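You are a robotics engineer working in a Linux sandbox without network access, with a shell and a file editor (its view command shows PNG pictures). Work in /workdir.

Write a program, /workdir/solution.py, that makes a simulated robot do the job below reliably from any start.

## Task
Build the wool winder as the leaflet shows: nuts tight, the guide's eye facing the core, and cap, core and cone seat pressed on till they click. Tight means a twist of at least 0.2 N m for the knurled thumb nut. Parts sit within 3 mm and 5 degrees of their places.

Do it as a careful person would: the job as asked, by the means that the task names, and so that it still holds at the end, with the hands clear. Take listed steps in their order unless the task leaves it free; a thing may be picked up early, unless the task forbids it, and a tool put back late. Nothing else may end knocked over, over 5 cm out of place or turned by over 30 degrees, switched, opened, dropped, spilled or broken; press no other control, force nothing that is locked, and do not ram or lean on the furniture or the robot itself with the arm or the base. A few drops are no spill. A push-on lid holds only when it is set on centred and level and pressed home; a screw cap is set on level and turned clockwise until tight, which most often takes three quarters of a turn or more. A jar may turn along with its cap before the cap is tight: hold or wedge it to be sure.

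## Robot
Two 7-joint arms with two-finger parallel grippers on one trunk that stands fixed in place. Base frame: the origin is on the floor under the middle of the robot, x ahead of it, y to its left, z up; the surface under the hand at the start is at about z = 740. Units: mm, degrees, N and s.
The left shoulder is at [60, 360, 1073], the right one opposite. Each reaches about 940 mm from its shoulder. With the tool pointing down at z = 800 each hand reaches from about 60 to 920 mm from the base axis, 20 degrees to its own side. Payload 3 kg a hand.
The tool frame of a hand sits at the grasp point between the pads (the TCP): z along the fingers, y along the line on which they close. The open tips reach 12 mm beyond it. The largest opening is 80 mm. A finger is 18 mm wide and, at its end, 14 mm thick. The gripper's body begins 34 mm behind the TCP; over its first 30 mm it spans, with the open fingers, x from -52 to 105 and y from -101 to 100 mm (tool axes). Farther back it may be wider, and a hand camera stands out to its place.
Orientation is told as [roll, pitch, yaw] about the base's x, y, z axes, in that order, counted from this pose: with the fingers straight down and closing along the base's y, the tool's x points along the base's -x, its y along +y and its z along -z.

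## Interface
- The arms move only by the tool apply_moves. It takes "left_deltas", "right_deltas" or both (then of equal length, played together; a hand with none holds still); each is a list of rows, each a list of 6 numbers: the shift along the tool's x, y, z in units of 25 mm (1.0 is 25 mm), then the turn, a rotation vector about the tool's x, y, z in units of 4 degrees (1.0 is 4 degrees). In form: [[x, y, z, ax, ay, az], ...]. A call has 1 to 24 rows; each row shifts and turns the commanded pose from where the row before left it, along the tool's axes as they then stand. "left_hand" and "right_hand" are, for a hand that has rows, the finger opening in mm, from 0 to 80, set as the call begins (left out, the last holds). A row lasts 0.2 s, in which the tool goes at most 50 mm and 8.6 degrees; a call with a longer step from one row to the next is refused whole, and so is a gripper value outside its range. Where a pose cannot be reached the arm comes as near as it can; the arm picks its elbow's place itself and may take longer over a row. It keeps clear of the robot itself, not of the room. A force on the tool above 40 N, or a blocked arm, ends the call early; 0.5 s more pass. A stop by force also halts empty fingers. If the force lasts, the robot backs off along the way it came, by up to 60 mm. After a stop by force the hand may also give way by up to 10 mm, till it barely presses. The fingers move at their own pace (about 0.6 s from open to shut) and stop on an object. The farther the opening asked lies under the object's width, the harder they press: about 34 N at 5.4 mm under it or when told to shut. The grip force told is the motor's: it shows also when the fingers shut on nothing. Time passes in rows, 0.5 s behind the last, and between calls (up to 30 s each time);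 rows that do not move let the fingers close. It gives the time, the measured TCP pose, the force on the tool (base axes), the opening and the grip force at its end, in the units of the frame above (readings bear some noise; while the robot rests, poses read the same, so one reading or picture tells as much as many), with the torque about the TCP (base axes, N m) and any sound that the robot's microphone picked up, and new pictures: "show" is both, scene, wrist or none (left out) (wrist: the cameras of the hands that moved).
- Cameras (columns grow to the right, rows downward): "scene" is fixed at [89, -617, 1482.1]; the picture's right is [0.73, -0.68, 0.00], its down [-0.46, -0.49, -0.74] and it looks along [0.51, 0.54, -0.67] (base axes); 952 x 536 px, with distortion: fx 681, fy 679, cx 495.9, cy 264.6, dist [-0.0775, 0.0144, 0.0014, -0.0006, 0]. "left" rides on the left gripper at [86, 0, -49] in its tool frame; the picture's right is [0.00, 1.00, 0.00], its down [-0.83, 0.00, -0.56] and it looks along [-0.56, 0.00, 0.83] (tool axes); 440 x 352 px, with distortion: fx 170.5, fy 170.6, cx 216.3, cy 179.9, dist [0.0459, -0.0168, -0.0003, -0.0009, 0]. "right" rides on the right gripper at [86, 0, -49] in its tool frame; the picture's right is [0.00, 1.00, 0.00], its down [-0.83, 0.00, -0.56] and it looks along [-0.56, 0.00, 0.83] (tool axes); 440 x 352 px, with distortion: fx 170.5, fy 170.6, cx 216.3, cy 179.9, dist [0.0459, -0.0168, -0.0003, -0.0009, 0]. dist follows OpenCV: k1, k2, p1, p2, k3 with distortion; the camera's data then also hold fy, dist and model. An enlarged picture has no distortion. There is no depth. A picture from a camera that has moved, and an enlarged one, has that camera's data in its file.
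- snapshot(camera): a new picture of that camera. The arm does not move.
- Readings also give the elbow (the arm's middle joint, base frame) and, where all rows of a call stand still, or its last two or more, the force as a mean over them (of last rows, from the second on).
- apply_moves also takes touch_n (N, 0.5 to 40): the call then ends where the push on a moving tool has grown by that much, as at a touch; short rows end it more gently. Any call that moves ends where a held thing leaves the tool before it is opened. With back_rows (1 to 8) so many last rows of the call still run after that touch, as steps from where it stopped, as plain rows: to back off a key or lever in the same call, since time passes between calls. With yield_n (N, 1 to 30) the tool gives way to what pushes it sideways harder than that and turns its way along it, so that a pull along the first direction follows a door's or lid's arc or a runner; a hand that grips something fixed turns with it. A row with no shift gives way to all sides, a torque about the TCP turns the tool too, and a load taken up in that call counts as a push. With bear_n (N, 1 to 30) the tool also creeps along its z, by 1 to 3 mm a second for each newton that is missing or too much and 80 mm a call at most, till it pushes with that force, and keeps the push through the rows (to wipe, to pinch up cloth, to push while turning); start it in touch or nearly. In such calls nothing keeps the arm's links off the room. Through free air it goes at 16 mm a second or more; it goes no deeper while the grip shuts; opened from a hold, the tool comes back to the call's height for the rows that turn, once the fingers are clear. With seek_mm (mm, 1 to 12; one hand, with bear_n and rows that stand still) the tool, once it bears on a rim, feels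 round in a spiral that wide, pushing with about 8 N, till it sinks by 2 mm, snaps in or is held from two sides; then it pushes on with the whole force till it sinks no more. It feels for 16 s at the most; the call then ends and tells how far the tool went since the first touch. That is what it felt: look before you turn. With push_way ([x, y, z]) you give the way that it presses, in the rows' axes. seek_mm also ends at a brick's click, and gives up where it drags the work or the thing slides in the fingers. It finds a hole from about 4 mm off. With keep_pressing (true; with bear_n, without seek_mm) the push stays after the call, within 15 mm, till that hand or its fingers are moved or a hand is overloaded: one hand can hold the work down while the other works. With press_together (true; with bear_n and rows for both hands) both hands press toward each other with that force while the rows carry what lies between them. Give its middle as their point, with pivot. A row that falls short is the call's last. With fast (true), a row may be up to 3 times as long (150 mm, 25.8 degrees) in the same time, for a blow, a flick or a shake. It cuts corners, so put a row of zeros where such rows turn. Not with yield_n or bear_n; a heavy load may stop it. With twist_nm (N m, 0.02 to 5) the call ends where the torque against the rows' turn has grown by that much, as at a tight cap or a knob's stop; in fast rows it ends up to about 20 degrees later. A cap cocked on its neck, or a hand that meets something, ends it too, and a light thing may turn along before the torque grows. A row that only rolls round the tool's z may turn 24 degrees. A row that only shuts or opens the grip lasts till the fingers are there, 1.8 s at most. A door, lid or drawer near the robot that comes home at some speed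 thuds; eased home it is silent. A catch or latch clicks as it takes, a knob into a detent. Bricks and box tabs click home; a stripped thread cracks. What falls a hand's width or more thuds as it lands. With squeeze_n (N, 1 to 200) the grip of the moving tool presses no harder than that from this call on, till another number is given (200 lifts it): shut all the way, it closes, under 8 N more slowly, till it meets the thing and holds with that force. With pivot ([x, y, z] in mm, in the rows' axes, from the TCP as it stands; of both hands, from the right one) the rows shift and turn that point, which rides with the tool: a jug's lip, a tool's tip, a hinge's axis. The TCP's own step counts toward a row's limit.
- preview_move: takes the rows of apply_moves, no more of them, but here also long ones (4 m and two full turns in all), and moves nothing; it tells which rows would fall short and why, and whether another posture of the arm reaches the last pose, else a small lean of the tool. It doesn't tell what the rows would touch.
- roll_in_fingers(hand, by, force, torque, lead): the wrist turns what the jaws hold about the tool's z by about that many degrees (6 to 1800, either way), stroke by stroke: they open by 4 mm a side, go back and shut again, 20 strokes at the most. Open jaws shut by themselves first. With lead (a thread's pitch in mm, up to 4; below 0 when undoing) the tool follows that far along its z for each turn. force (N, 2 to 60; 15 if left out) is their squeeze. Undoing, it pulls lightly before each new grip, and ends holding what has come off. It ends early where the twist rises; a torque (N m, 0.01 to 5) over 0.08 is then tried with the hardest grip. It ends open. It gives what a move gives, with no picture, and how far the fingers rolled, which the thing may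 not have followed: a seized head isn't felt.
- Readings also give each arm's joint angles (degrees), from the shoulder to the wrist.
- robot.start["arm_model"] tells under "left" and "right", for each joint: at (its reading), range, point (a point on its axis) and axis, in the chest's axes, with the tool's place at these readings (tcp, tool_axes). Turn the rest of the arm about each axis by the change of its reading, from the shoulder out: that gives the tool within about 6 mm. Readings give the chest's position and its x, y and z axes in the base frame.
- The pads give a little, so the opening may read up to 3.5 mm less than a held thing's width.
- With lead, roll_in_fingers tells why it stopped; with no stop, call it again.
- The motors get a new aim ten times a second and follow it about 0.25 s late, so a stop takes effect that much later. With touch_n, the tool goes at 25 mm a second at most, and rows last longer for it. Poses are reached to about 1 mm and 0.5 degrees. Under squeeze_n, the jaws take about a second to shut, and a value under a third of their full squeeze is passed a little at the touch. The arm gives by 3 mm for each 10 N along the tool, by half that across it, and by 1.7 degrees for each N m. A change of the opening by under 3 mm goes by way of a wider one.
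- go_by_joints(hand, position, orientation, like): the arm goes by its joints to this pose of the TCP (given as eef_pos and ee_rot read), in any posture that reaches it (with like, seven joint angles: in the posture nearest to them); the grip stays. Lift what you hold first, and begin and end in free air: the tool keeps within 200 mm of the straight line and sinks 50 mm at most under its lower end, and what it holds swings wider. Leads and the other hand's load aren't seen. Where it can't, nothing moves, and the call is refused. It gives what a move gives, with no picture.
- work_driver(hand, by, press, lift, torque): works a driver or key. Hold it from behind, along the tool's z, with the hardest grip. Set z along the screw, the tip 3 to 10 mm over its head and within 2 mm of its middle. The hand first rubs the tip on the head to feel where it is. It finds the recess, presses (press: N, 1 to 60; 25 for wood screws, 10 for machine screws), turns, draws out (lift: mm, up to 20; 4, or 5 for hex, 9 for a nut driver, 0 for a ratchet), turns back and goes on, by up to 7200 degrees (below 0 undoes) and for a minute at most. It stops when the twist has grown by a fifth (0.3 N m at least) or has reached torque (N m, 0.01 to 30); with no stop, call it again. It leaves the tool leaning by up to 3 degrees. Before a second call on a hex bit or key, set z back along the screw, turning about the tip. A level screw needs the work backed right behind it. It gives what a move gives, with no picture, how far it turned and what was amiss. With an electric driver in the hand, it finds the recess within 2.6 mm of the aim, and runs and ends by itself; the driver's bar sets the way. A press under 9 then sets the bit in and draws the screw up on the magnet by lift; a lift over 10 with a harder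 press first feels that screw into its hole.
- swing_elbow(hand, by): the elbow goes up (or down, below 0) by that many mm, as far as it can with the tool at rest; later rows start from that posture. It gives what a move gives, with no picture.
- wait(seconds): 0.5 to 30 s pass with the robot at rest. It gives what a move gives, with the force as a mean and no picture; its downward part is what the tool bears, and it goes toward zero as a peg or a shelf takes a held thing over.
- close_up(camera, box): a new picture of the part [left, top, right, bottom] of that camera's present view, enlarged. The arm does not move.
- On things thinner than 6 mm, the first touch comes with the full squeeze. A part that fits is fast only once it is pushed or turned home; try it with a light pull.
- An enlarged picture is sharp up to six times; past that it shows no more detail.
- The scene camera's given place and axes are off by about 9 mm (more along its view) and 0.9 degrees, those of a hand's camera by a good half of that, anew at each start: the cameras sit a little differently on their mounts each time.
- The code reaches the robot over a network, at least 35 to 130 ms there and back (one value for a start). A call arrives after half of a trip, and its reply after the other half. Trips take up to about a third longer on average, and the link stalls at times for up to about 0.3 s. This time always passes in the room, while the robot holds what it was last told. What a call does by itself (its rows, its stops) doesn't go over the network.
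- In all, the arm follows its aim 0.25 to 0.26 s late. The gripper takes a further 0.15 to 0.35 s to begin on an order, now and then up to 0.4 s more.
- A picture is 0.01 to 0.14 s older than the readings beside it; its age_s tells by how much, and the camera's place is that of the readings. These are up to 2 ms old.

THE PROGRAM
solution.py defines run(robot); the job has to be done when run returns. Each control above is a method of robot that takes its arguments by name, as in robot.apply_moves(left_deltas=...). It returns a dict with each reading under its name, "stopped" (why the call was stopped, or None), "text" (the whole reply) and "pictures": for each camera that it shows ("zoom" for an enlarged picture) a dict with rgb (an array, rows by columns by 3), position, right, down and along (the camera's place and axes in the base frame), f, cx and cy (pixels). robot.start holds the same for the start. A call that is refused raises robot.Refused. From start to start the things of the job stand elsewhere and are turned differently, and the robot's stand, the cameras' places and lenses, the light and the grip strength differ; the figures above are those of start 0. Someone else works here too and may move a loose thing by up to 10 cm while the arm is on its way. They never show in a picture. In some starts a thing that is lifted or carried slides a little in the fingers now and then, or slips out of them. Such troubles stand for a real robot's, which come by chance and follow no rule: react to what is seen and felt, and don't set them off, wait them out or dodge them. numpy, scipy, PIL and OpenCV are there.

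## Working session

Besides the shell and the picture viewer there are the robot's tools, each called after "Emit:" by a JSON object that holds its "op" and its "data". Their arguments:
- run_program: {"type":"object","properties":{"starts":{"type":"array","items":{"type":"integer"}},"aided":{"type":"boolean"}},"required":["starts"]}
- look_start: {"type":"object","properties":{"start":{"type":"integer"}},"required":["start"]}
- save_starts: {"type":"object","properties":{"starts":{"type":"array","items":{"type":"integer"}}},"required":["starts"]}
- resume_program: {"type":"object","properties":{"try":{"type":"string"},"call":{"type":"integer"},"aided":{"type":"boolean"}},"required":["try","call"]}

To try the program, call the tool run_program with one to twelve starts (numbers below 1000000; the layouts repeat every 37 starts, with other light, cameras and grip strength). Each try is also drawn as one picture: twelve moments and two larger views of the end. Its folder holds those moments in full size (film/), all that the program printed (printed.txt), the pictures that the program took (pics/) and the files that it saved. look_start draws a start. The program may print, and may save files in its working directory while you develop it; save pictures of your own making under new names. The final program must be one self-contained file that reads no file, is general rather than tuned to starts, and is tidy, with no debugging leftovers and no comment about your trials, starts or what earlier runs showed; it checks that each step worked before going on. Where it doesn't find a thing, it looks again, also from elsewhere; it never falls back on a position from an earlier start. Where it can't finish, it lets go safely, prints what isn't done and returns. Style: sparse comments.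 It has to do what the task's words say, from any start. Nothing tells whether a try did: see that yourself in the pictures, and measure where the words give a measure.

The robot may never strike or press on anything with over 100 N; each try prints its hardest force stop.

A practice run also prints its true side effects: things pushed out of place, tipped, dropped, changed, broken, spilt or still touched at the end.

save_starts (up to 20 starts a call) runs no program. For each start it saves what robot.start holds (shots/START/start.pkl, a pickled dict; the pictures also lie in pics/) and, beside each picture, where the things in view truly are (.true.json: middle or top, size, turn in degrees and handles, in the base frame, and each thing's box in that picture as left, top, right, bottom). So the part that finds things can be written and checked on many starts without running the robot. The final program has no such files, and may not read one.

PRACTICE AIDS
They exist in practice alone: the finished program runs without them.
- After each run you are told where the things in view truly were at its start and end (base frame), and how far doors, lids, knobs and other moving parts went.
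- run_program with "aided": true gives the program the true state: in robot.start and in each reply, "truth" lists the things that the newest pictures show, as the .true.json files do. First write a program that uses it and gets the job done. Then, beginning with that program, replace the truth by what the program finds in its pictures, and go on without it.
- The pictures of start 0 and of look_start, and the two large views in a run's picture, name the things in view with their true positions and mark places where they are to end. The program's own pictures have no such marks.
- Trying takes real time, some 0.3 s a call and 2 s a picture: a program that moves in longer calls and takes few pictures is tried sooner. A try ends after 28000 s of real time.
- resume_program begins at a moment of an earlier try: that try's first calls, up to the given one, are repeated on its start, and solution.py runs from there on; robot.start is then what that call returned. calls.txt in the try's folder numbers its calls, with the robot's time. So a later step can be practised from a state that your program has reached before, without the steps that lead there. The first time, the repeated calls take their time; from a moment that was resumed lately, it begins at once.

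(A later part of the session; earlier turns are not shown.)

```bash
cd /workdir/dev; sed -n 1,380p m_job.py
```

```text
# ---------------------------------------------------------------- grips

Grips = namedtuple('Grips', 'p R width cost')
Move = namedtuple('Move', 'arm grip width goal seat then', defaults=(None, None, None))
LEANS = (0, 8, 16, 24, 32, 40, 48, 56, 65, 75, 90, 105, 120, 135, 150, 165, 180)
SLACK = 12.0
NUT_GRIP = 17.0
TIGHT = (0.3, 0.23)
ROCKING = (-12, 12)
SURE, LIKELY, DOUBTFUL = 0.45, 0.35, 0.27
PATIENCE = 14


@functools.lru_cache(None)
def grips_of(kind, twist=0):
    """All the tool poses, in the part's frame, in which the pads hold it and nothing else meets it."""
    cloud, columns = thinned(kind.cloud, 4.5), []
    for rank, hold in enumerate(kind.holds):
        heights = np.arange(hold.z0 - 8, hold.z1 + 9, np.clip((hold.z1 - hold.z0) // 5, 1, 3))
        lean, z, off = (x.ravel() for x in np.meshgrid(np.unique(np.outer((1, -1), LEANS))[1:], heights, (0, 4, 7, 10)))
        R = Rotation.from_euler('y', lean[:, None], degrees=True).as_matrix() @ TOOL_DOWN
        p = np.c_[off * np.sign(lean), 0 * z, z]
        line = (at_height(np.zeros((40, 2)), 0) + np.outer(np.linspace(hold.z0, hold.z1, 40), UP) - p[:, None]) @ R
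        contact = ((abs(line[..., 0]) < 7.5) & (abs(line[..., 2] - 1.75) < 8.75)).mean(1) * (hold.z1 - hold.z0)
        cost = 1.5 * rank + np.maximum(min(hold.z1 - hold.z0, 13) - contact, 0) / 5 + off / 8
        cost -= 0.01 * (z - hold.z1) * np.cos(np.radians(lean))
        keep = (contact > 3.2) & ((off == 0) | (abs(abs(lean) - 90) < 70))
        p, R, cost, free = p[keep], R[keep], cost[keep], None
        for angle in np.add(hold.turns, twist * kind.round):
            at, Q = Pose([*hold.at, 0], rot_z(angle))(p), rot_z(angle) @ R
            if free is None or not kind.round:
                x, y, z = ((cloud - at[:, None]) @ Q).transpose(2, 0, 1)
                free = ~((abs(x) < 11) & (z < 13) & (abs(y) > hold.width / 2 + 1.2)
                         | (z < np.where(abs(x) < 26, -31, -42)) & (x > -60)).any(1)
                hiding = ((x > 25) & (z < -25) & (abs(y) < 12)).any(1)
            columns.append((at[free], Q[free], np.full(free.sum(), hold.width), (cost + 2 * hiding)[free]))
    return Grips(*map(np.concatenate, zip(*columns)))


def lean_of(R):
    return np.degrees(np.arccos(np.clip(-R[..., 2, 2], -1, 1)))


class Planner:
    """Chooses an arm and a grip with which a thing can be taken where it lies and let go at one of some goals."""

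    TIPS = np.array([(x, y, 12) for x in (-9, 9) for y in (-14, -1, 1, 14)], float)
    BODY = np.array([(x, y, -34) for x in (-22, 22) for y in (-100, -50, 0, 50, 100)] + [(115, 0, -44)], float)

    def __init__(self, world, thing, without=(), twist=0):
        self.world, self.thing = world, thing
        self.grips, self.terrain = grips_of(thing.kind, twist), world.terrain(thing, *without)

    def costs(self, arm, pose, index, lean=58.0, give=0.0):
        p, R = pose(self.grips.p[index]), pose.R @ self.grips.R[index]
        cost = np.where(lean_of(R) < lean, (lean_of(R) / 18) ** 2 + arm.strain(p, R, give), np.inf)
        easy = np.isfinite(cost)
        tips = self.TIPS + np.sign(self.TIPS * [0, 1, 0]) * (self.grips.width[index][easy, None, None] + SLACK) / 2
        points = np.concatenate([tips, np.broadcast_to(self.BODY, (len(tips), *self.BODY.shape))], 1)
        gap, roomy = (self.terrain.gap(x @ R[easy].transpose(0, 2, 1) + p[easy, None])
                      for x in (points, tips + np.sign(tips) * [4, 4, 0]))
        cost[easy] += np.where(gap > 0.9, np.maximum(3 - gap, 0) / 3 + 0.8 * (roomy < 0), np.inf)
        return cost, arm.posture(p, R)[1]

    def taking(self, arm, pose, give=0.0):
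        """The costs of all grips on the thing where it lies, more for those like one that has failed."""
        cost, roll = self.costs(arm, pose, slice(None), give=give)
        easy = np.isfinite(cost)
        p, R = pose(self.grips.p[easy]), pose.R @ self.grips.R[easy]
        gap = self.terrain.gap(arm.wrist(p, R), True) if easy.any() else 0
        cost[easy] += np.where(gap > 0, np.maximum(25 - gap, 0) / 8, np.inf)
        for miss in self.world.misses:
            cost[easy] += 2 * ((R * miss.R).sum((1, 2)) > 2.75) * (np.linalg.norm(p - miss.p, axis=1) < 30)
        return cost, roll

    def clear(self, arm, tool, width):
        cloud, way = hand_cloud(min(width + SLACK, 80)), [backed(tool, by) for by in (0, 13, 40)]
        return (self.terrain.gap(arm.wrist(*stacked(way)), True).min() > 0
                and all(self.terrain.gap(pose(cloud)) > 0.9 for pose in way))

    def choose(self, arms, goals, lean=58.0, limit=99.0, give=0.0, start=None):
        """The cheapest move; goals are poses with their own costs."""
        grips, start, tried = self.grips, start or self.thing.pose, {}
        taking = [self.taking(arm, start, give) for arm in arms]
        for bound in (1.5, 4.0, 30.0):
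            rows = []
            for a, (arm, (cost, roll)) in enumerate(zip(arms, taking)):
                index = np.flatnonzero(cost + grips.cost < bound)
                here = arm.posture(arm.aim.p, arm.aim.R)[1]
                first = (cost + grips.cost + abs(roll - here) / 250)[index] + norm(arm.aim.p - start.p) / 1500
                for g, (goal, extra) in enumerate(goals):
                    last, end = self.costs(arm, goal, index, lean)
                    total = first + last + extra + abs(end - roll[index]) / 150
                    rows.append(np.c_[total, np.full((len(index), 2), (a, g)), index][total < limit])
            rows = np.vstack(rows)
            for total, *choice in rows[rows[:, 0].argsort()]:
                a, g, i = map(int, choice)
                if total > bound + 2.5 or len(tried) > 2500:
                    break
                grip, width = Pose(grips.p[i], grips.R[i]), grips.width[i]
                for key, tool in (((a, i), start @ grip), ((a, i, g), goals[g][0] @ grip)):
                    if key not in tried:
                        tried[key] = self.clear(arms[a], tool, width)
                    if not tried[key]:
                        break
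                else:
                    tools = [start @ grip, goals[g][0] @ grip]
                    if self.reaches(arms[a], tools, tried):
                        return Move(arms[a], grip.inv, width, goals[g][0])
        return None

    def choose_pair(self, arms):
        """A move in which one hand takes the thing and the other then takes it over, from its top."""
        grips, start, tried, options = self.grips, self.thing.pose, {}, []
        upright = np.flatnonzero(lean_of(grips.R) < 10)
        upright = upright[grips.cost[upright].argsort()][:400]
        for arm in arms:
            cost = self.taking(arm, start)[0] + grips.cost
            order = cost.argsort()[:np.isfinite(cost).sum()]
            sorts = np.c_[grips.p[order, 2], grips.R[order, 2, 2], grips.R[order, 2, 0], grips.width[order]]
            for i in order[np.sort(np.unique(sorts.round(2), axis=0, return_index=True)[1])][:60]:
                first, width = Pose(grips.p[i], grips.R[i]), grips.width[i]
                if self.clear(arm, start @ first, width):
                    cloud = first(np.r_[fingers(width).cloud(4), fingers(width).corners, PALM.cloud(20)])
                    for k in upright:
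                        second = Pose(grips.p[k], grips.R[k])
                        bodies = fingers(grips.width[k]), fingers(grips.width[k] + SLACK), PALM
                        if all(body.distance(second.inv(cloud)).min() > 3.2 for body in bodies):
                            then = Move(self.world.other(arm), second.inv, grips.width[k])
                            options.append((cost[i] + grips.cost[k], Move(arm, first.inv, width, then=then)))
                            break
        return next((move for _, move in sorted(options, key=by_first)
                     if self.reaches(move.arm, [start @ move.grip.inv], tried)), None)

    def place(self, arm, goals):
        """The cheapest goal for a thing that is held already."""
        options = []
        for goal, extra in goals:
            tool = goal @ arm.grip.inv
            cost = extra + arm.strain(tool.p, tool.R) + arm.effort(tool)
            if np.isfinite(cost) and self.clear(arm, tool.raised(6), arm.held_width):
                options.append((cost, goal))
        return min(options, key=by_first)[1] if options else None

    def reaches(self, arm, tools, tried):
        for tool in tools:
            key = (arm.side, *np.round(tool.p / 15), *np.round(tool.R.ravel() * 8))
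            if key not in tried and (lean_of(tool.R) > 20 or arm.strain(tool.p, tool.R) > 1):
                self.world.park(self.world.other(arm))
                tried[key] = arm.would_reach(tool.raised(60), tool)
            if not tried.get(key, True):
                return False
        return True


# ---------------------------------------------------------------- the job

class Job:
    def __init__(self, robot):
        self.robot, self.world, self.seats = robot, World(robot), leaflet_steps()
        self.last_seen, self.tries, self.clicks = {}, 0, 0
        self.failures = Trouble, robot.Refused, ValueError, cv2.error

    def seated(self, kind):
        return next(seat.thing for seat in self.seats if seat.kind is kind)

    def spot(self, seat):
        return self.world.base.pose @ Pose([*seat.at, seat.height])

    def turns(self, seat):
        """The first of the turns about the upright in which a part fits its seat, and the step between them."""
        kind = seat.kind
        if kind not in KEYED:
            return 0, 15 if kind.round else kind.period
        mate, step = KEYED[kind]
        yaw = self.seated(mate).pose.yaw - self.world.base.pose.yaw
        return (180 - step * (0.5 + yaw / TOOTH[mate]) if kind in TOOTH else yaw), step

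    def goals(self, seat):
        kind, (first, step) = seat.kind, self.turns(seat)
        poses = [self.spot(seat).raised(seat.drop) @ Pose(R=rot_z(first + a)) for a in range(0, 360, step)]
        if kind.flips and seat.thing is None:
            poses += [pose @ Pose(UP * kind.height, turn([180, 0, 0])) for pose in poses]
        return [(pose, (kind is CRANK) * angle_between(pose.R[:, 0], -self.world.base.pose.R[:, 0]) / 60)
                for pose in poses]

    def free_spots(self, thing, rest=None, tilts=(0,)):
        """Poses in which a thing could be let go on the bare table, where both arms reach."""
        kind, terrain = thing.kind, self.world.terrain(thing)
        if kind is COVER:
            stand = self.world.parts(STAND)[0].pose.raised(14)
            return [(stand @ Pose([u, 0, 0], rot_z(a)) @ flip, 0) for u, a in ((0, 0), (96, 180))
                    for flip in (Pose(), Pose(UP * kind.height, turn([180, 0, 0])))]
        room = cv2.distanceTransform((terrain.near < TABLE + 1).view(np.uint8), cv2.DIST_L2, 3) * terrain.cell
        spots = at_height(list(itertools.product(range(380, 720, 20), range(-300, 301, 20))), TABLE)
        inside = [cv2.pointPolygonTest(np.float32(self.world.table), tuple(spot[:2]), True) for spot in spots]
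        spare = np.minimum(room[terrain.cells(spots)], inside) - np.ptp(kind.corners, axis=0).max() / 2
        far = np.max([np.linalg.norm(spots - arm.shoulder, axis=1) for arm in self.world.arms], 0)
        cost = (np.maximum(55 - spare, 0) / 10 + np.maximum(far - 770, 0) / 15 + 99 * (spare < 12)
                + np.linalg.norm(spots - thing.centre, axis=1) / 400)
        if thing.hinders:
            cost += np.maximum(400 - np.linalg.norm(spots - thing.hinders.centre, axis=1), 0) / 20
        goals = []
        for _ in range(3):
            i = cost.argmin()
            for yaw, tilt, flip in itertools.product(range(0, 360, 30), tilts, (0, 180)[:1 + kind.flips]):
                pose = kind.resting(rot_z(yaw) @ turn([0, tilt + flip, 0]) @ (kind.rests[0] if rest is None else rest))
                goals.append((pose.shifted((spots[i] - pose(kind.middle)) * [1, 1, 0]), cost[i] - cost.min()))
            cost[np.linalg.norm(spots - spots[i], axis=1) < 90] += 50
        return goals

    # finding

    def forget(self, thing):
        self.last_seen[thing.kind] = thing.centre
        if thing.seat:
            thing.seat.thing, thing.seat.done = None, False
        self.world.things.remove(thing)

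    def loose(self, kind):
        """A thing of this kind that is yet to be fitted."""
        world = self.world
        for effort in range(5):
            things = [thing for thing in world.parts() if thing.seat is None and kind in thing.scores]
            if things:
                return max(things, key=lambda thing: thing.scores[kind] - max(thing.scores.values())
                           - 0.001 * norm(thing.centre - world.base.centre) / 100)
            for thing in world.parts():
                if thing.seat is None and thing.kind in alikes(kind) and effort:
                    self.forget(thing)
            note('search', kind.name, effort)
            world.search(kind, self.last_seen.pop(kind, None), effort)
        raise Trouble(f'no {kind.name} is in sight')

    # taking and letting go

    def plan(self, thing, seat, arms):
        """A move straight to the seat or, failing that, to a spot from which it is easier."""
        planner = Planner(self.world, thing)
        move = seat and planner.choose(arms, self.goals(seat), 1.0 if seat.finish == 'screw' else 34.0, 12.0)
        if move:
            return move._replace(seat=seat)
        kind, spots = thing.kind, self.free_spots(thing)
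        rocking = self.free_spots(thing, tilts=ROCKING) if kind in (SPACER, CAP, SPRING, NUT) else spots
        return (self.fetch(thing, arms, spots) or planner.choose(arms, rocking) or planner.choose_pair(arms)
                or self.detour(planner, arms, rocking))

    def fetch(self, thing, arms, spots, without=()):
        """A move to one of these spots, if need be close to the wrist's limit."""
        for give, twist in ((0, 0), (20, 0), (20, 5), (20, 10), (45, 0)):
            move = Planner(self.world, thing, without, twist).choose(arms, spots, give=give)
            if move:
                return move
        return None

    def detour(self, planner, arms, upright):
        """A move that lays a fallen thing where it can be stood up."""
        thing = planner.thing
        rests = [turn([0, a, 0]) for a in (90, -90)] if thing.kind.round else [thing.pose.R]
        for pose, _ in (goal for rest in rests for goal in self.free_spots(thing, rest)):
            tilted = [pose.turned(pose.R[:, 1] * a, pose(thing.kind.middle)) for a in ROCKING * thing.kind.round]
            move = planner.choose(arms, [(pose, 0)] + [(goal.raised(1.5), 3) for goal in tilted])
            if move and planner.choose(self.world.arms, upright, start=pose):
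                return move
        return planner.choose(arms, self.free_spots(thing, thing.pose.R))

    def make_room(self, thing):
        """Moves away a loose part that keeps the hands from a thing; tells whether there was one."""
        world, spots = self.world, self.free_spots(thing)
        others = sorted((other for other in world.parts() if other is not thing and not other.seat
                         and norm(other.centre - thing.centre) < 400), key=lambda other: norm(other.centre - thing.centre))
        for count, other in enumerate(others, 1):
            if self.fetch(thing, world.arms, spots, others[:count]):
                other.hinders = thing
                self.put_aside(other)
                return True
        return False

    def put_aside(self, thing):
        move = self.take(thing)
        if move:
            self.set_down(move.arm, move.goal)

    def take(self, thing, seat=None):
        """Takes a thing for a seat; gives the move, or None if the thing turns out to be of another kind."""
        world, kind = self.world, seat.kind if seat else thing.kind
        for _ in range(3):
            if not world.lies_plainly(thing) and not thing.views and not world.study(thing):
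                break
            if kind not in thing.scores:
                return None
            thing.kind = kind
            move = self.plan(thing, seat, world.arms)
            if move is None:
                if seat and self.make_room(thing):
                    continue
                break
            world.travel(move.arm, backed(thing.pose @ move.grip.inv, 42), max(move.width + SLACK + 8, 50))
            if world.examine(move.arm.look(thing.corners, 13), thing):
                move = thing.kind is kind and self.plan(thing, seat, [move.arm])
                if move:
                    return self.grasp(thing, move)
            elif thing.views or not world.study(thing):
                break
        self.forget(thing)
        raise Trouble(f'the {kind.name} could not be taken')

    def grasp(self, thing, move):
        arm, tool = move.arm, thing.pose @ move.grip.inv
        note('grasp', arm.side, thing.kind.name, 'tcp in part', move.grip.inv.p, 'lean', lean_of(tool.R), 'roll',
             arm.posture(tool.p, tool.R), 'q7', arm.joints[6])
        if norm(tool.inv(arm.aim.p)[:2]) > 3 or norm(turn_of(tool.R.T @ arm.aim.R)) > 4:
            self.world.travel(arm, backed(tool, 42), move.width + SLACK)
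        arm.rebase()
        arm.go(backed(tool, 28), move.width + SLACK, mm=14)
        thing.views, thing.taken_from = [], thing.pose
        self.close_on(thing, move)
        if thing.seat:
            thing.seat.thing, thing.seat.done, thing.seat = None, False, None
        return move

    def close_on(self, thing, move):
        arm, pose = move.arm, thing.pose
        tool = pose @ move.grip.inv
        self.world.misses.append(tool)
        touched = not arm.go(tool, mm=5, touch_n=12)
        if norm(arm.pose.p - tool.p) > 6 or touched and tool.inv(arm.pose.p)[2] < -1.5:
            raise Trouble(f'the arm met something at the {thing.kind.name}')
        if touched:
            arm.go(backed(arm.pose, 1))
        arm.pause(opening=0, squeeze_n=200)
        note('  shut', arm.width, 'error', arm.pose.p - tool.p, 'force', arm.force)
        if not max(move.width - 5, 2) < arm.width < move.width + 1.8:
            arm.pause(opening=move.width + SLACK)
            raise Trouble(f'the fingers did not get the {thing.kind.name}')
        self.world.misses.pop()
        arm.load, arm.held_width = thing, arm.width
        arm.grip = move.grip.shifted((arm.pose.inv(pose.p) - move.grip.p) * [1, 0, 1])

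    def feel_load(self, arm, view):
        """Fits how the load sits in the fingers."""
        kind, tool = arm.load.kind, view.hand[1]
        pose = tool @ arm.grip
        self.world.shade([view], arm.load)
        fits = []
        for tilt, radius in ((0, 0.8), (24, 9.0), (72, 16.0)):
            poses = [pose.turned(tool.R[:, 1] * a, tool.p) for a in range(-tilt, tilt + 1, 4)]
            start = snap(view, kind, poses, radius, tool.R.T[::2])
            found = refine([view], kind, start, (0.4, 0.25, 0.8, 0.3, 1.2, 1.5 if kind.round else 0.7), tool.R)
            toll = bool(tilt) * (0.06 + 0.005 * min(norm(turn_of(found.R @ pose.R.T)), 20))
            fits.append((support([view], kind, found) - toll, found))
            fit, found = max(fits, key=by_first)
            if tilt and fit > 0.3 * kind.clarity:
                note('  load', [round(float(f), 2) for f, _ in fits], (found(kind.middle) - pose(kind.middle)) @ tool.R,
                     turn_of(found.R @ pose.R.T) @ tool.R)
                arm.grip, arm.load.pose = tool.inv @ found, found
                return
        note('  load unseen', [round(float(f), 2) for f, _ in fits])

    def bring(self, arm, pose):
        """Moves the load to a pose nearby, making up for what the arm lacks."""
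        tool = pose @ arm.grip.inv
        arm.go(tool, mm=20)
        for _ in range(2):
            if norm((arm.pose.p - tool.p)[:2]) > 0.45 or norm(turn_of(tool.R.T @ arm.pose.R)) > 0.5:
                arm.rebase()
                arm.go(tool)

    def lower(self, arm, height, force=7.0):
        """Lowers the load's middle to a height or till it touches; gives how much is left."""
        arm.go(arm.aim.raised(height - arm.load.centre[2]), mm=4, touch_n=force)
        return arm.load.centre[2] - height

    def let_go(self, arm, back=42.0):
        arm.load = None
        arm.pause(opening=arm.held_width + SLACK)
        above = arm.pose.raised(12 * (lean_of(arm.pose.R) < 35))
        arm.go([above, backed(above, back - above.inv(arm.pose.p)[2])], mm=16)
```

```bash
cd /workdir/dev; sed -n 381,720p m_job.py
```

```text
    def set_down(self, arm, goal=None):
        thing = arm.load
        goal = goal or Planner(self.world, thing).place(arm, self.free_spots(thing)) or thing.taken_from
        self.world.travel(arm, goal.raised(15) @ arm.grip.inv)
        self.feel_load(arm, arm.look(thing.corners))
        self.bring(arm, goal.raised(10))
        left = self.lower(arm, goal(thing.kind.middle)[2] - 4, 4.0)
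        note('set down', thing.kind.name, left - 4, thing.centre)
        self.let_go(arm)
        thing.pose = goal.shifted((thing.centre - goal(thing.kind.middle)) * [1, 1, 0])

    def meet(self, arm, seconds, opening, apart=0.0):
        """Brings the hands face to face over the table; seconds are the other one's choices in this one's frame."""
        world, other, terrain, options = self.world, self.world.other(arm), self.world.terrain(), []
        for second in seconds:
            cloud = thinned(np.r_[hand_cloud(arm.width), arm.grip(arm.load.kind.cloud), second(hand_cloud(80))], 11)
            facing = swing(unit(UP - second.axis), [0, -arm.sign, 0])
            for x, y, spin in itertools.product((430, 500, 570), (-100, 0, 100), range(0, 360, 30)):
                tool = Pose([x, y, TABLE], turn([0, spin, 0]) @ facing)
                wrists = [hand.wrist(pose.p, pose.R) for hand, pose in ((arm, tool), (other, tool @ second))]
                tool = tool.raised(20 - terrain.gap(np.vstack([tool(cloud), *wrists]), True))
                tools = (tool, backed(tool @ second, apart))
                cost = sum(20 * hand.strain(pose.p, pose.R) + 12 * hand.effort(pose) + lean_of(pose.R)
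                           for hand, pose in zip((arm, other), tools))
                options.append((cost + tool.p[2], tools))
        for cost, (tool, second) in sorted(options, key=by_first)[:40]:
            if np.isfinite(cost) and arm.would_reach(tool) and other.would_reach(backed(second, 60), second):
                note('meeting', tool.p, tool.axis, tool.R[:, 0], second.p, second.axis, second.R[:, 0])
                world.travel(other, backed(second, 60 * bool(apart)), opening, alone=False)
                return world.travel(arm, tool, alone=False)
        raise Trouble('the hands cannot meet')

    def hand_over(self, giver, move):
        """Turns a thing over by passing it to the other hand."""
        thing, taker = giver.load, move.arm
        self.meet(giver, [giver.grip @ move.grip.inv], move.width + SLACK, 40)
        self.feel_load(giver, giver.look(thing.corners))
        taker.rebase()
        taker.go(backed(thing.pose @ move.grip.inv, 28), mm=14)
        self.close_on(thing, move)
        self.let_go(giver, 90)

    # fitting

    def aim(self, arm, seat, goal, check=True):
        """Looks past the load at its seat and the parts there, and gives the pose in which it will fit."""
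        world, thing, kind = self.world, arm.load, seat.kind
        tool = goal.raised(seat.entry + 11 - seat.height - seat.drop) @ arm.grip.inv
        way, spare = (world.base.pose.R[:, 1], 50) if kind is COVER else (unit(tool.R[:, 0] * [1, 1, 0]), 16)
        aside = tool.shifted(-way * (((goal(kind.corners) - goal.p) @ way).max() + spare))
        usable = np.isfinite(arm.strain(aside.p, aside.R)) and world.terrain().gap(
            aside(np.r_[hand_cloud(arm.width), arm.grip(kind.cloud)])) > 4
        world.travel(arm, aside if usable else tool)
        beneath = [other for other in self.seats if other.thing and not self.locked(other) and seat.covers(other)
                   and (kind is COVER or other.at == seat.at)]
        top = self.spot(seat).raised(seat.entry - seat.height).p
        view = arm.look(np.r_[thing.corners, [top, top - 25 * UP] + [other.thing.centre for other in beneath]], 14)
        self.feel_load(arm, view)
        shift = np.zeros(3)
        if usable:
            world.shade([view], Thing(CAP, Pose(top)), [world.base])
            shift = refine([view], BASE, arm.base, (0.7, 0.7, 0.01, 0.001, 0.001, 0.001)).p - arm.base.p
        note('  base shift', usable, shift)
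        if kind in KEYED:
            self.verify(view, self.seated(KEYED[kind][0]))
        doubtful = [other for other in beneath if check and (self.verify(view, other.thing) or 1) < DOUBTFUL]
        if doubtful:
            self.inspect(doubtful)
            return self.aim(arm, seat, goal, False)
        return self.nearest(seat, thing.pose).shifted(shift + arm.base.p - world.base.pose.p)

    def nearest(self, seat, pose):
        goal = min((goal for goal, _ in self.goals(seat)), key=lambda goal: norm(turn_of(goal.R.T @ pose.R)))
        free = seat.kind.round and seat.kind not in KEYED
        return Pose(goal.p, swing(pose.axis, goal.axis) @ pose.R) if free else goal

    def verify(self, view, thing):
        """How well a picture shows a thing on its seat; None if it cannot tell."""
        kind = thing.kind
        view.blockers = []
        whole = len(Edges(view, kind.shape, thing.pose).points)
        self.world.shade([view], thing)
        if len(Edges(view, kind.shape, thing.pose).points) < max(20, 0.3 * whole):
            return None
        start = snap(view, kind, spins(kind, thing.pose, 1.5) if kind.round else spins(kind, thing.pose, 2, 20), 1.5)
        pose = refine([view], kind, start, (0.7, 0.7, 0.7, 0.2, 0.2, 3))
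        fit = support([view], kind, pose) / kind.clarity
        note('  verify', kind.name, fit, pose.p - thing.pose.p, 'turn', wrap(pose.yaw - thing.pose.yaw))
        if fit > LIKELY:
            thing.pose = Pose(thing.pose.p, rot_z(pose.yaw - thing.pose.yaw) @ thing.pose.R)
        return fit

    def insert(self, arm, seat, goal):
        thing, kind = arm.load, seat.kind
        middle = goal(kind.middle)[2]
        self.bring(arm, goal.raised(seat.entry + 5 - seat.height - seat.drop))
        depth = {'screw': 7.0, 'press': 6.0}.get(seat.finish, 2.0)
        step = KEYED[kind][1] if kind in KEYED else 0
        wiggles = iter(step * np.array([0.15, -0.3, 0.45, -0.6]))
        for _ in range(8):
            left = self.lower(arm, middle - 1.5 * (not seat.drop)) - 1.5 * (not seat.drop)
            note('  lowered', left, 'force', arm.force, 'off', (thing.pose.p - goal.p)[:2])
            if left < depth:
                return
            self.seek(arm)
            before, left = left, thing.centre[2] - middle
            note('  sought', left, 'force', arm.force, 'off', (thing.pose.p - goal.p)[:2], arm.text.split('\n')[0][:150])
            if norm((thing.centre - goal(kind.middle))[:2]) > 5.8:
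                break
            if left < depth:
                return
            if left > before - 1.5:
                angle = next(wiggles, None) if step and left < 14 else None
                if angle is None:
                    break
                arm.go([arm.pose.raised(3), goal.raised(left + 3).turned(UP * (wrap(thing.pose.yaw - goal.yaw) + angle))
                        @ arm.grip.inv])
        arm.go(arm.pose.raised(seat.entry + 12 - seat.height - left), mm=10)
        raise Trouble(f'the {kind.name} did not go on')

    def seek(self, arm):
        down = arm.aim.R.T @ -UP
        arm.pause(2, bear_n=8, seek_mm=4, **({'push_way': down.tolist()} if down[2] < 0.999 else {}))

    def fit(self, seat):
        thing = self.loose(seat.kind)
        move = self.take(thing, seat)
        if move is None:
            return
        arm, goal = move.arm, move.goal
        if move.then:
            self.hand_over(arm, move.then)
            arm = move.then.arm
            goal = Planner(self.world, thing).place(arm, self.goals(seat)) if seat.kind is GUIDE else None
        if not goal or not (move.seat or move.then):
            return self.set_down(arm, goal)
        if seat.kind is PLATTER:
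            self.read_socket(arm)
            goal = self.nearest(seat, goal @ move.grip.inv @ arm.grip)
        goal = self.aim(arm, seat, goal)
        clicks = arm.clicks
        self.insert(arm, seat, goal)
        above = thing.centre[2] - goal(seat.kind.middle)[2] if seat.finish else -seat.drop
        turned = wrap(thing.pose.yaw - goal.yaw) * seat.kind.round
        self.let_go(arm)
        thing.pose, thing.seat, seat.thing = goal.raised(above).turned(UP * turned), seat, thing
        seat.done = seat.finish is None or seat.finish == 'press' and arm.clicks > clicks
        if (self.verify(arm.look(thing.corners), thing) or 0) < SURE:
            self.inspect([seat])

    def inspect(self, seats):
        """Looks, from several sides if need be, whether the parts on these seats are there."""
        views = []
        for thing in [seat.thing for seat in seats if seat.thing]:
            fits, own = [self.verify(view, thing) for view in views if view.scale(thing.centre) > 2.5], []
            while max(fits := list(filter(None, fits)), default=0) < SURE and len(own) < (3 if fits else 1):
                own.append(self.world.visit(thing.centre, 160, 60, seen_from=own, pitches=(20, 35, 0), thing=thing))
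                fits.append(self.verify(own[-1], thing))
            views += own
            if fits and max(fits) < SURE and np.mean(fits) < LIKELY:
                self.forget(thing)
                raise Trouble(f'the {thing.kind.name} is not on its seat')

    def read_socket(self, arm):
        """Shows the platter's underside to the other hand, to learn how its hexagon is turned."""
        other, thing, upright = self.world.other(arm), arm.load, arm.aim
        turns = [arm.grip.R @ rot_z(a) @ turn([0, 16, 0]) for a in range(0, 360, 90)]
        self.meet(arm, [Pose(arm.grip.p - R @ (170 * LENS.axis + LENS.p), R) for R in turns], 80)
        view = other.look(thing.corners, 6)
        pose = refine([view], PLATTER, snap(view, PLATTER, [thing.pose], 8.0, view.pose.R.T[:2]), (2, 2, 2, 3, 3, 3))
        turns = spins(SOCKET_RIM, pose, 1.0)
        fits = [support([view], SOCKET_RIM, snap(view, SOCKET_RIM, [p], 1.0, view.pose.R.T[:2])) for p in turns]
        pose = refine([view], SOCKET_RIM, turns[int(np.argmax(fits))], (1, 1, 1, 2, 2, 2))
        note('socket', support([view], PLATTER, pose), max(fits), np.median(fits), pose.p - thing.pose.p)
        arm.grip = arm.grip @ Pose(R=rot_z((thing.pose.inv @ pose).yaw))
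        self.world.park(other)
        self.world.travel(arm, Pose(arm.aim.p, upright.R))

    def press(self, seat):
        """Presses a part home with the shut fingertips."""
        world, thing = self.world, seat.thing
        home, terrain, options = self.spot(seat).p, world.terrain(thing), []
        top = home + UP * (thing.kind.height + 12)
        for arm, yaw in itertools.product(world.arms, range(0, 360, 15)):
            tool = pointing_down(top, yaw)
            if terrain.gap(tool(hand_cloud(10))) > 4:
                options.append((arm.strain(tool.p, tool.R) + arm.effort(tool), arm, tool))
        _, arm, tool = min(options, key=by_first)
        world.travel(arm, tool.raised(thing.pose.p[2] - home[2] + 8))
        arm.pause(opening=0)
        clicks = arm.clicks
        for force in (30, 38):
            arm.go(tool.raised(-14), mm=1.5, touch_n=force)
            above = arm.pose.p[2] - top[2]
            note('  pressed', above, arm.force, [x for x in arm.text.split('\n') if 'heard' in x])
            arm.go(tool.raised(30), mm=20)
            if above < -3:
                self.forget(thing)
                raise Trouble(f'the {thing.kind.name} is not on its seat')
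            if arm.clicks > clicks:
                break
        if arm.clicks <= clicks and above > 2:
            raise Trouble(f'the {thing.kind.name} did not click')
        thing.pose, seat.done = Pose(home, thing.pose.R), True

    def sweep(self, seat):
        """The arm that can turn farthest on a nut in one stroke, and the turns between which it can."""
        terrain, options, yaws = self.world.terrain(), [], np.arange(-180, 180, 4)
        tools = [pointing_down(self.spot(seat).p + UP * NUT_GRIP, yaw) for yaw in yaws]
        clear = np.array([terrain.gap(np.r_[tool.shifted((5, 5, 0))(HAND_CLOUD), tool.shifted((-5, 5, 0))(HAND_CLOUD),
                                            tool.shifted((0, -7, 0))(HAND_CLOUD)]) > 4 for tool in tools])
        for arm in self.world.arms:
            free = clear & (arm.strain(*stacked(tools)) < 2.2)
            for ok, run in itertools.groupby((arm.sign * arm.posture(*stacked(tools))[1]).argsort(), free.__getitem__):
                run = list(run)
                if ok:
                    options.append((4 * len(run) - 4 - 12 * arm.effort(tools[run[-1]]), arm, yaws[run[-1]], 4 * len(run) - 4))
        return max(options, key=by_first)[1:]

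    def screw(self, seat):
        """Runs a nut down in long strokes with a light grip, and tries it with the hardest where it gets stiff."""
        thing, (arm, yaw, span) = seat.thing, self.sweep(seat)
        note('screw', arm.side, yaw, span, thing.pose.p - self.spot(seat).p)
        width, home, strokes = NUT.holds[0].width, self.spot(seat), int(3400 / span)

        def turn_back():
            turned = wrap(yaw - arm.pose.yaw + 10) + 170
            thing.pose = thing.pose.raised(-min(turned / 360, thing.pose.p[2] - home.p[2]))
            note('  stroke', turned, 'z', arm.pose.p[2] - TABLE - NUT_GRIP, 'w', arm.width, arm.force, arm.torque, arm.stopped)
            arm.pause(opening=width + 7, squeeze_n=200)
            arm.roll(-turned)
            arm.go(pointing_down(thing.pose.p + UP * NUT_GRIP, yaw))

        self.world.travel(arm, pointing_down(thing.pose.p + UP * (NUT_GRIP + 25), yaw), width + SLACK)
        arm.go(arm.aim.raised(-25), mm=5, touch_n=10)
        for stroke in range(strokes):
            arm.pause(opening=0, squeeze_n=12)
            arm.go(arm.aim.raised(-span / 360))
            running = arm.roll(span, twist_nm=0.1)
            turn_back()
            for torque in TIGHT * (not running or stroke == strokes - 1):
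                if arm.tighten(min(span, 100), torque):
                    arm.go(backed(arm.pose, 42), mm=20)
                    thing.pose, seat.done = home, True
                    return
                turn_back()
        raise Trouble('the nut is not tight yet')

    def recover(self, trouble):
        """Frees the hands after a step that went wrong."""
        for arm in self.world.arms:
            arm.rebase()
            if arm.load and isinstance(trouble, Slipped):
                thing, arm.load = arm.load, None
                self.forget(thing)
            if not arm.load and self.world.terrain().gap(arm.pose(hand_cloud(arm.width)), True) < 20:
                arm.go(backed(arm.pose, 45), mm=15)
        if isinstance(trouble, Blocked):
            for arm in self.world.arms:
                high = arm.pose.raised(max(TABLE + 270 - arm.pose.p[2], 0))
                arm.go([high, high.shifted((min(640 - high.p[0], 0), 0, 0))], mm=30)
                arm.unwind()

    def step(self):
        """Does the next thing that the job needs; tells whether there was any."""
        world = self.world
        clicks, self.clicks = self.clicks, sum(arm.clicks for arm in world.arms)
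        for seat in self.seats:
            seat.done &= seat.finish != 'press' or self.clicks >= clicks  # a pop: one of them has come loose
        holding = [arm for arm in world.arms if arm.load]
        seat = next((seat for seat in self.seats if not seat.done), None)
        wound = [arm for arm in world.arms if arm.wound and norm(arm.pose.p - arm.park.p) > 40]
        if not world.surveyed:
            world.survey(self.tries)
        elif holding:
            self.set_down(holding[0])
        elif wound:
            world.park(wound[0])
        elif seat is None:
            self.inspect([seat for seat in self.seats if not self.locked(seat)])
            for arm in world.arms:
                world.park(arm)
            return False
        elif seat.thing:
            getattr(self, seat.finish)(seat)
        elif above := [other for other in self.seats if other.thing and other.covers(seat)]:
            self.put_aside(above[-1].thing)
        else:
            self.fit(seat)
        return True

    def locked(self, seat):
        return any((other.finish == 'screw' and other.thing or other.finish and other.done)
                   and (other is seat or other.covers(seat)) for other in self.seats)

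    def build(self):
        trouble, record = None, 0
        while self.tries < PATIENCE:
            try:
                if trouble:
                    self.recover(trouble)
                trouble = None
                if not self.step():
                    return
            except self.failures as error:
                trouble = error
                note('TROUBLE', repr(trouble), [(a.side, a.pose.p, a.stopped) for a in self.world.arms])
            done = sum(seat.done for seat in self.seats)
            self.tries, record = (0, done) if done > record else (self.tries + 1, record)
        self.give_up(trouble)

    def give_up(self, trouble):
        with contextlib.suppress(*self.failures):
            self.recover(trouble)
        for arm in self.world.arms:
            with contextlib.suppress(*self.failures):
                if arm.load:
                    self.set_down(arm)
            with contextlib.suppress(*self.failures):
                if arm.load:
                    self.lower(arm, TABLE, 4.0)
                    self.let_go(arm)
                self.world.park(arm)
        left = [seat.kind.name for seat in self.seats if not seat.done]
        print(f'Stopped: {trouble or "too many steps"}. Not done:', ', '.join(left) or 'the last check')


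def run(robot):
    Job(robot).build()
```

```bash
cd /workdir/dev; sed -n 292,302p m_world.py; cat tstudy.py; cat mkstudy.py; cat ed.py; cat hook.py; cat dbg.py; cat exp2.py; ls; ls ../runs | tail -30
```

```text
    def openness(self, thing, eye):
        """The share of a thing's edges that no other thing hides from an eye."""
        points = thing.pose(thing.kind.shape.edges(thing.pose.inv(eye))[0][::4])
        hidden = [shape.hides(pose.inv(points), pose.inv(eye)) for shape, pose in self.blockers(thing, eye)]
        return 1 - np.any(hidden, 0).mean()

    def overview(self, attempt):
        """Pictures of the whole table, from other places at each attempt."""
        views, shift = [], ((0, 0), (70, -70), (-50, 60), (130, 20), (0, -140))[attempt % 5]
        for arm in self.arms:
            pictures = []
from dbg import *
import sol
from dbg import _restore
S=pickle.load(open('studies.pkl','rb'));robot=Still('023_start51')
def setup(x):
    j=Job(robot);_restore(j,x['state']);w=j.world;t=x['truth'];kind=NAMES[t['name']];c=np.array(t['centre'])
    for a in w.arms:a.load=None
    w.things=[o for o in w.things if not(o.kind in PARTS and not o.seat and (norm(o.centre-c)<(45 if kind is CRANK else 15) or o.kind is kind and kind.count==1)) and not(o.kind is kind and kind.count==1)]
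    V=[]
    for side,r,p in x['reads']:
        a=w.arms[side=='right'];a.read(r);V.append(View({**p,'rgb':cv2.imdecode(p['rgb'],1)},a.camera,(fingers(round(a.width)),a.pose)))
    thing=Thing(kind,Pose(c-kind.middle));w.things.append(thing);blobs=[]
    for view in V:
        for whole in {False,bool(kind.trim)}:
            patches = [(norm(blob.centre - view.project(thing.centre)) / view.scale(thing.centre), blob) for blob in w.blobs(view, kind, *w.covered(view, thing), whole)]
            blobs += [blob for off, blob in sorted(patches, key=by_first)[:1] if off < kind.radius + 15]
    w.shade(V,thing);return kind,c,V,blobs
if __name__=='__main__':
  for i,x in enumerate(S):
    if len(sys.argv)>1 and not any(a in x['truth']['name'] for a in sys.argv[1:]):continue
    kind,c,V,blobs=setup(x)
    if len({b.view for b in blobs})<2: print(i,x['run'],x['n'],kind.name,'no blobs');continue
    t0=time.process_time();fit,pose=fit_freely(blobs,kind);tilt=angle_between(pose.axis,UP);e=norm(pose(kind.middle)-c)
    dt=min(abs(tilt-x['truth']['tilt']),abs(180-tilt-x['truth']['tilt']) if kind.flips else 999)
    print(i,x['run'],x['n'],kind.name,'tilt',x['truth']['tilt'],'fit %.2f err %.1f dtilt %.0f  %.1fs'%(fit/kind.clarity,e,dt,time.process_time()-t0),'BAD' if e>4.5 or dt>8 or fit<.4*kind.clarity else '',flush=True)
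from srch import *
import re,os
out=pickle.load(open('studies.pkl','rb')) if os.path.exists('studies.pkl') else []
done={x['run'] for x in out}
K={k.name:k for k in PARTS}
for d in sorted(glob.glob('../runs/0[12]*')):
    run=os.path.basename(d)
    if run in done or run<'017' or not os.path.exists(d+'/log.pkl') or not os.path.exists(d+'/notes.txt'): continue
    st=[(int(m[1]),m[2],np.array(m[3].split(),float)) for m in re.finditer(r'\[(\d+) \d+s\] study (\(.*\)) \[([^\]]*)\] \[',open(d+'/notes.txt').read())]
    states=sorted(int(x.split('_')[-1][:-4]) for x in glob.glob(d+'/state_*'))
    if not st or not states: continue
    L=calls(run);seen={}
    for n,txt,c in st:
        pics=[i for i in range(max(n-7,1),n+1) if L[i][0]=='close_up'][-2:]
        T=[t for i in pics for t in L[i][2].get('truth') or [] if t['name'] in NAMES and NAMES[t['name']].name in txt and norm(c-t['centre'])<60]
        if not T or len(pics)<2: continue
        t=min(T,key=lambda t:norm(c-t['centre']));key=tuple(t['centre'])
        seen[key]=seen.get(key,0)+1
        if seen[key]>4: continue
        s=max([x for x in states if x<=n],default=states[0])
        reads=[]
        for i in pics:
            m=i
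            while L[m][0] not in('apply_moves','go_by_joints'):m-=1
            reads.append((L[i][1]['camera'],{k:v for k,v in L[m][2].items() if k not in('pictures','truth')},L[i][2]['pictures']['zoom']))
        out.append(dict(run=run,n=n,txt=txt,truth=t,state=pickle.load(open(f'{d}/state_{s}.pkl','rb')),reads=reads))
    print(run,len(out),flush=True);del L
pickle.dump(out,open('studies.pkl','wb'))
def sub(s,a,b,new):
    assert s.count(a)==1,(a,s.count(a))
    i=s.index(a);j=s.index(b,i+1) if b else len(s)
    return s[:i]+new+s[j:]
def rep(s,a,b):
    assert s.count(a)==1,(a,s.count(a));return s.replace(a,b)
class F:
    def __init__(s,n): s.n=f'/workdir/dev/m_{n}.py';s.s=open(s.n).read()
    def rep(s,a,b): s.s=rep(s.s,a,b);return s
    def sub(s,a,b,new): s.s=sub(s.s,a,b,new);return s
    def __enter__(s): return s
    def __exit__(s,e,*a):
        if e is None: open(s.n,'w').write(s.s)


# ---- development hook
import pickle as _pickle, time as _time, traceback as _tb
np.set_printoptions(precision=2, suppress=True, linewidth=200)
class _Logged:
    def __init__(s, robot):
        s._r, s.start, s.Refused, s.log, s.clock = robot, robot.start, robot.Refused, open('log.pkl', 'wb'), robot.start['clock']
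        s.truth = {}
        s._put('start', {}, robot.start)
    def _put(s, name, k, r):
        r = dict(r)
        r['pictures'] = {n: {**p, 'rgb': cv2.imencode('.png', np.ascontiguousarray(p['rgb']))[1]} for n, p in (r.get('pictures') or {}).items()}
        _pickle.dump((name, k, r), s.log); s.log.flush()
    def __getattr__(s, name):
        def call(**k):
            r = getattr(s._r, name)(**k)
            s.clock = r.get('clock', s.clock); s.n = s.__dict__.get('n', 0) + 1
            s._put(name, k, r)
            return r
        return call
_notes = open('notes.txt', 'w') if __name__ != 'sol' else None
def _fmt(w):
    if isinstance(w, (float, np.floating)): return round(float(w), 2)
    if isinstance(w, (tuple, list)): return '(' + ' '.join(str(_fmt(x)) for x in w) + ')'
    return w
def note(*words):
    print('[%d %.0fs]' % (ROBOT.__dict__.get('n', 0), ROBOT.clock), *map(_fmt, words), file=_notes, flush=True)
cv2.setNumThreads(1)
_KINDS = {k.name: k for k in PARTS + (BASE, LEAFLET, WALL, RACK, STAND)}
def _state(job):
    w = job.world; P = lambda p: p and (p.p, p.R)
    return dict(things=[(t.kind.name, P(t.pose), {k.name: v for k, v in t.scores.items()}, t.seat and job.seats.index(t.seat)) for t in w.things],
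                done=[s.done for s in job.seats], table=w.table,
                arms=[(vars(a.camera), P(a.base), P(a.aim), P(a.pose), a.width, a.load and w.things.index(a.load), P(a.grip), a.held_width) for a in w.arms])
def _restore(job, st, live=False):
    w = job.world; P = lambda p: p and Pose(*p)
    w.things, w.table, w.surveyed = [], st['table'], True
    for name, pose, scores, seat in st['things']:
        t = Thing(_KINDS[name], P(pose)); t.scores = {_KINDS[k]: v for k, v in scores.items()}; w.things.append(t)
        if seat is not None: t.seat = job.seats[seat]; t.seat.thing = t
    for s, d in zip(job.seats, st['done']): s.done = d
    w.base, w.rack = w.parts(BASE)[0], w.parts(RACK)[0]
    for a, (cam, base, aim, pose, width, load, grip, held) in zip(w.arms, st['arms']):
        vars(a.camera).update(cam); a.base = P(base)
        if not live: a.aim, a.pose, a.width = P(aim), P(pose), width
        a.load, a.grip, a.held_width = (None if load is None else w.things[load]), P(grip), held
def _saving(f):
    def g(self, *a, **k):
        if type(ROBOT).__name__ != 'Replay':
            _pickle.dump(_state(self), open('state_%d.pkl' % ROBOT.__dict__.get('n', 0), 'wb'))
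        if f.__name__ != 'recover': note('==', f.__name__, a[0].kind.name)
        return f(self, *a, **k)
    return g
for _n in ('fit', 'press', 'screw', 'recover'): setattr(Job, _n, _saving(getattr(Job, _n)))
_run = run
def run(robot):
    global ROBOT
    ROBOT = robot if type(robot).__name__ == 'Replay' else _Logged(robot)
    t = _time.process_time()
    try:
        _run(ROBOT)
    except Exception:
        if type(robot).__name__ == 'Replay': raise
        note(_tb.format_exc()); print(_tb.format_exc()[-600:])
    print('cpu %.0f s, clock %.0f s' % (_time.process_time() - t, ROBOT.clock))
import pickle,sys,time,glob
from sol import *
from mont import mont
np.set_printoptions(precision=2,suppress=True,linewidth=170)
PAL=dict(table=(90,140,90),plain=(255,255,255),blue=(255,80,0),teal=(255,255,0),green=(0,255,0),yellow=(0,255,255),red=(0,0,255),wood=(0,120,200))
def labels(v):
    n,t=v.sorted[:2];im=np.zeros(v.rgb.shape,np.uint8)
    for k,c in PAL.items():im[n==COLOURS.index(k)]=c
    im[(n==2)&(t<.62)]=(0,0,0);return im
def draw(v,items,z=1,im=None):
    im=cv2.resize(v.rgb[...,::-1] if im is None else im,None,fx=z,fy=z,interpolation=cv2.INTER_CUBIC)
    for shape,pose in items:
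        e=Edges(v,shape,pose)
        for p in e.pixels: cv2.circle(im,tuple((((p+.5)*z-.5)*8).astype(int)),8,(255,0,255),-1,cv2.LINE_AA,3)
    return im
def load(run): return pickle.load(open(glob.glob(f'/workdir/runs/{run}')[0]+'/log.pkl','rb'))
def calls(run):
    f=open(sorted(glob.glob(f'/workdir/runs/{run}'))[-1]+'/log.pkl','rb');out=[]
    while True:
        try: out.append(pickle.load(f))
        except Exception: return out
def opened(r):
    r=dict(r);r['pictures']={n:{**p,'rgb':cv2.imdecode(p['rgb'],1)} for n,p in r['pictures'].items()};return r
class End(BaseException): pass
class Replay:
    replayed=True
    class Refused(Exception):pass
    def __init__(s,run,stop=10**9):
        s.L=calls(run);s.start=opened(s.L[0][2]);s.n=0;s.clock=0;s.stop=stop
    def __getattr__(s,name):
        def call(**k):
            s.n+=1
            if s.n>=min(len(s.L),s.stop): raise End()
            if name=='preview_move' and s.L[s.n][0]!=name: s.n-=1;return {'text':''}
            while s.L[s.n][0]!=name and (name=='close_up' or s.L[s.n][0]=='preview_move'): s.n+=1
            if s.L[s.n][0]!=name:
                s.n-=1;m=s.n
                while s.L[m][0] not in('apply_moves','start'):m-=1
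                return opened(s.L[m][2])
            r=s.L[s.n][2];s.clock=r.get('clock',s.clock);return opened(r)
        return call
NAMES={'large white gear':WHITE_GEAR,'yellow gear':YELLOW_GEAR,'small orange gear':ORANGE_GEAR,'black spacer':SPACER,'gear cover':COVER,'red crank':CRANK,'black platter':PLATTER,'yarn guide':GUIDE,'white tension disc':DISC,'tension spring':SPRING,'black axle cap':CAP,'teal core':CORE,'knurled thumb nut':NUT}
def truths(L):
    out=[]
    for n,k,r in L:
        for t in r.get('truth') or []:
            kind=NAMES.get(t['name'],CONE if 'cone' in t['name'] else None)
            if kind and not any(k is kind and norm(c-t['centre'])<3 for k,c,_ in out): out.append((kind,np.array(t['centre']),t))
    return out
def compare(w,L):
    T=truths(L);bad=[];err=[]
    for kind,c,t in T:
        x=min(w.parts(),key=lambda x:norm(x.centre-c));d=norm(x.centre-c)
        if x.kind is not kind: bad.append(f'{kind.name} as {x.kind.name}'+str({k.name[:9]:round(float(v),2) for k,v in x.scores.items()}))
        if d>(7 if kind is CRANK else 3.5): bad.append(f'{kind.name}{c} off {d:.0f}')
        elif kind is not CRANK: err.append(d)
    print(len(T),'true',len(w.parts()),'found; mean err %.2f max %.2f'%(np.mean(err),np.max(err)),'min score',np.round(min(t.scores[t.kind] or 9 for t in w.parts()),2),bad)

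import sol
_h=open('/workdir/dev/hook.py').read();exec(_h[_h.index('_KINDS = '):_h.index('def _saving')])
sol.note=lambda *a:print(*[round(float(w),2) if isinstance(w,(float,np.floating)) else w for w in a])
class Still:
    class Refused(Exception):pass
    "answers previews only"
    def __init__(s,run): s.start=opened(calls(run)[0][2])
    def preview_move(s,**k): return {'text':''}
def job_at(run,n,replay=False):
    r=Replay(run) if replay else Still(run)
    j=Job(r);_restore(j,pickle.load(open(sorted(glob.glob(f'/workdir/runs/{run}'))[-1]+f'/state_{n}.pkl','rb')))
    if replay: r.n=n
    return j
_job_at=job_at
def job_at(run,n,replay=False):
    j=_job_at(run,n,replay)
    if not replay:
        for a in j.world.arms:
            def play(rows,opening=None,a=a,**k):
                for row in np.array(rows): a.aim=a.aim@Pose(row[:3]*25,turn(row[3:]*4))
                a.pose=a.aim
                if a.load:a.load.pose=a.pose@a.grip
                return True
            a.play=play
    return j
import os
_start=int(os.getcwd().split('start')[-1])
_DROPS={1:[SPACER,CAP,SPRING,GUIDE],2:[ORANGE_GEAR,NUT,CORE,CONE],4:[YELLOW_GEAR,SPACER,CRANK,PLATTER],5:[WHITE_GEAR,COVER,CAP,DISC,GUIDE]}.get(_start%37,[])
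_aim=Job.aim
def _dropping(self,arm,seat,goal,check=True):
    if seat.kind in _DROPS:
        _DROPS.remove(seat.kind);w=self.world;thing=arm.load
        kind=thing.kind
        if kind is COVER: thing.kind=WHITE_GEAR
        spot=self.free_spots(thing)[0][0].p;thing.kind=kind
        options=[]
        for yaw in range(0,360,20):
            tool=pointing_down(spot,yaw)@Pose(R=turn([0,50*(kind is not COVER),0]))
            tool=tool.raised(TABLE+22-tool(np.r_[hand_cloud(40),arm.grip(kind.cloud)])[:,2].min())
            gap=w.terrain().gap(tool(np.r_[hand_cloud(60),arm.grip(kind.cloud)]),True)
            options.append((arm.strain(tool.p,tool.R)+arm.effort(tool)+10*(gap<5),yaw,tool))
        w.travel(arm,min(options)[2]);note('DROP',kind.name,thing.centre)
        arm.play([[0.]*6]*3,arm.held_width+25) if setattr(arm,'load',None) is None else 0
        arm.load=thing
        raise Slipped('dropped on purpose')
    return _aim(self,arm,seat,goal,check)
Job.aim=_dropping
__pycache__
ba.py
build.py
c1.py
c2.py
c3.py
dbg.py
e1.py
e2.py
e3.py
e4.py
e5.py
ed.py
exp0.py
exp1.py
exp2.py
exp3.py
far.py
fit_base.py
fit_parts.py
g1.py
g2.py
g3.py
g4.py
geo.py
geo_old.py
heard.py
heard2.py
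heard3.py
hook.py
joint.pkl
joint.py
joint2.pkl
lib0.py
lo.py
lo2.py
loads_022_start10.pkl
loads_022_start13.pkl
loads_022_start15.pkl
loads_022_start16.pkl
loads_022_start17.pkl
loads_022_start18.pkl
loads_022_start19.pkl
loads_022_start38.pkl
loads_022_start6.pkl
loads_022_start7.pkl
m_arm.py
m_geo.py
m_job.py
m_models.py
m_vision.py
m_world.py
mkstudy.py
mont.py
old22
old23
pics.py
prep.py
rep.py
resume.py
screws.py
show.py
slides.py
sol.py
srch.py
st_old.txt
stops.py
studies.pkl
t.py
t1.py
t2.py
t3.py
t4.py
t5.py
t6.py
t7.py
t8.py
t_survey.py
tstudy.py
tumble.py
wristlog.py
019_start49
019_start6
019_start7
019_start8
019_start9
020_start7
021_start7
021_start8
022_start10
022_start13
022_start15
022_start16
022_start17
022_start18
022_start19
022_start38
022_start6
022_start7
023_start15
023_start37
023_start39
023_start40
023_start41
023_start42
023_start44
023_start45
023_start50
023_start51
023_start52
023_start86
```

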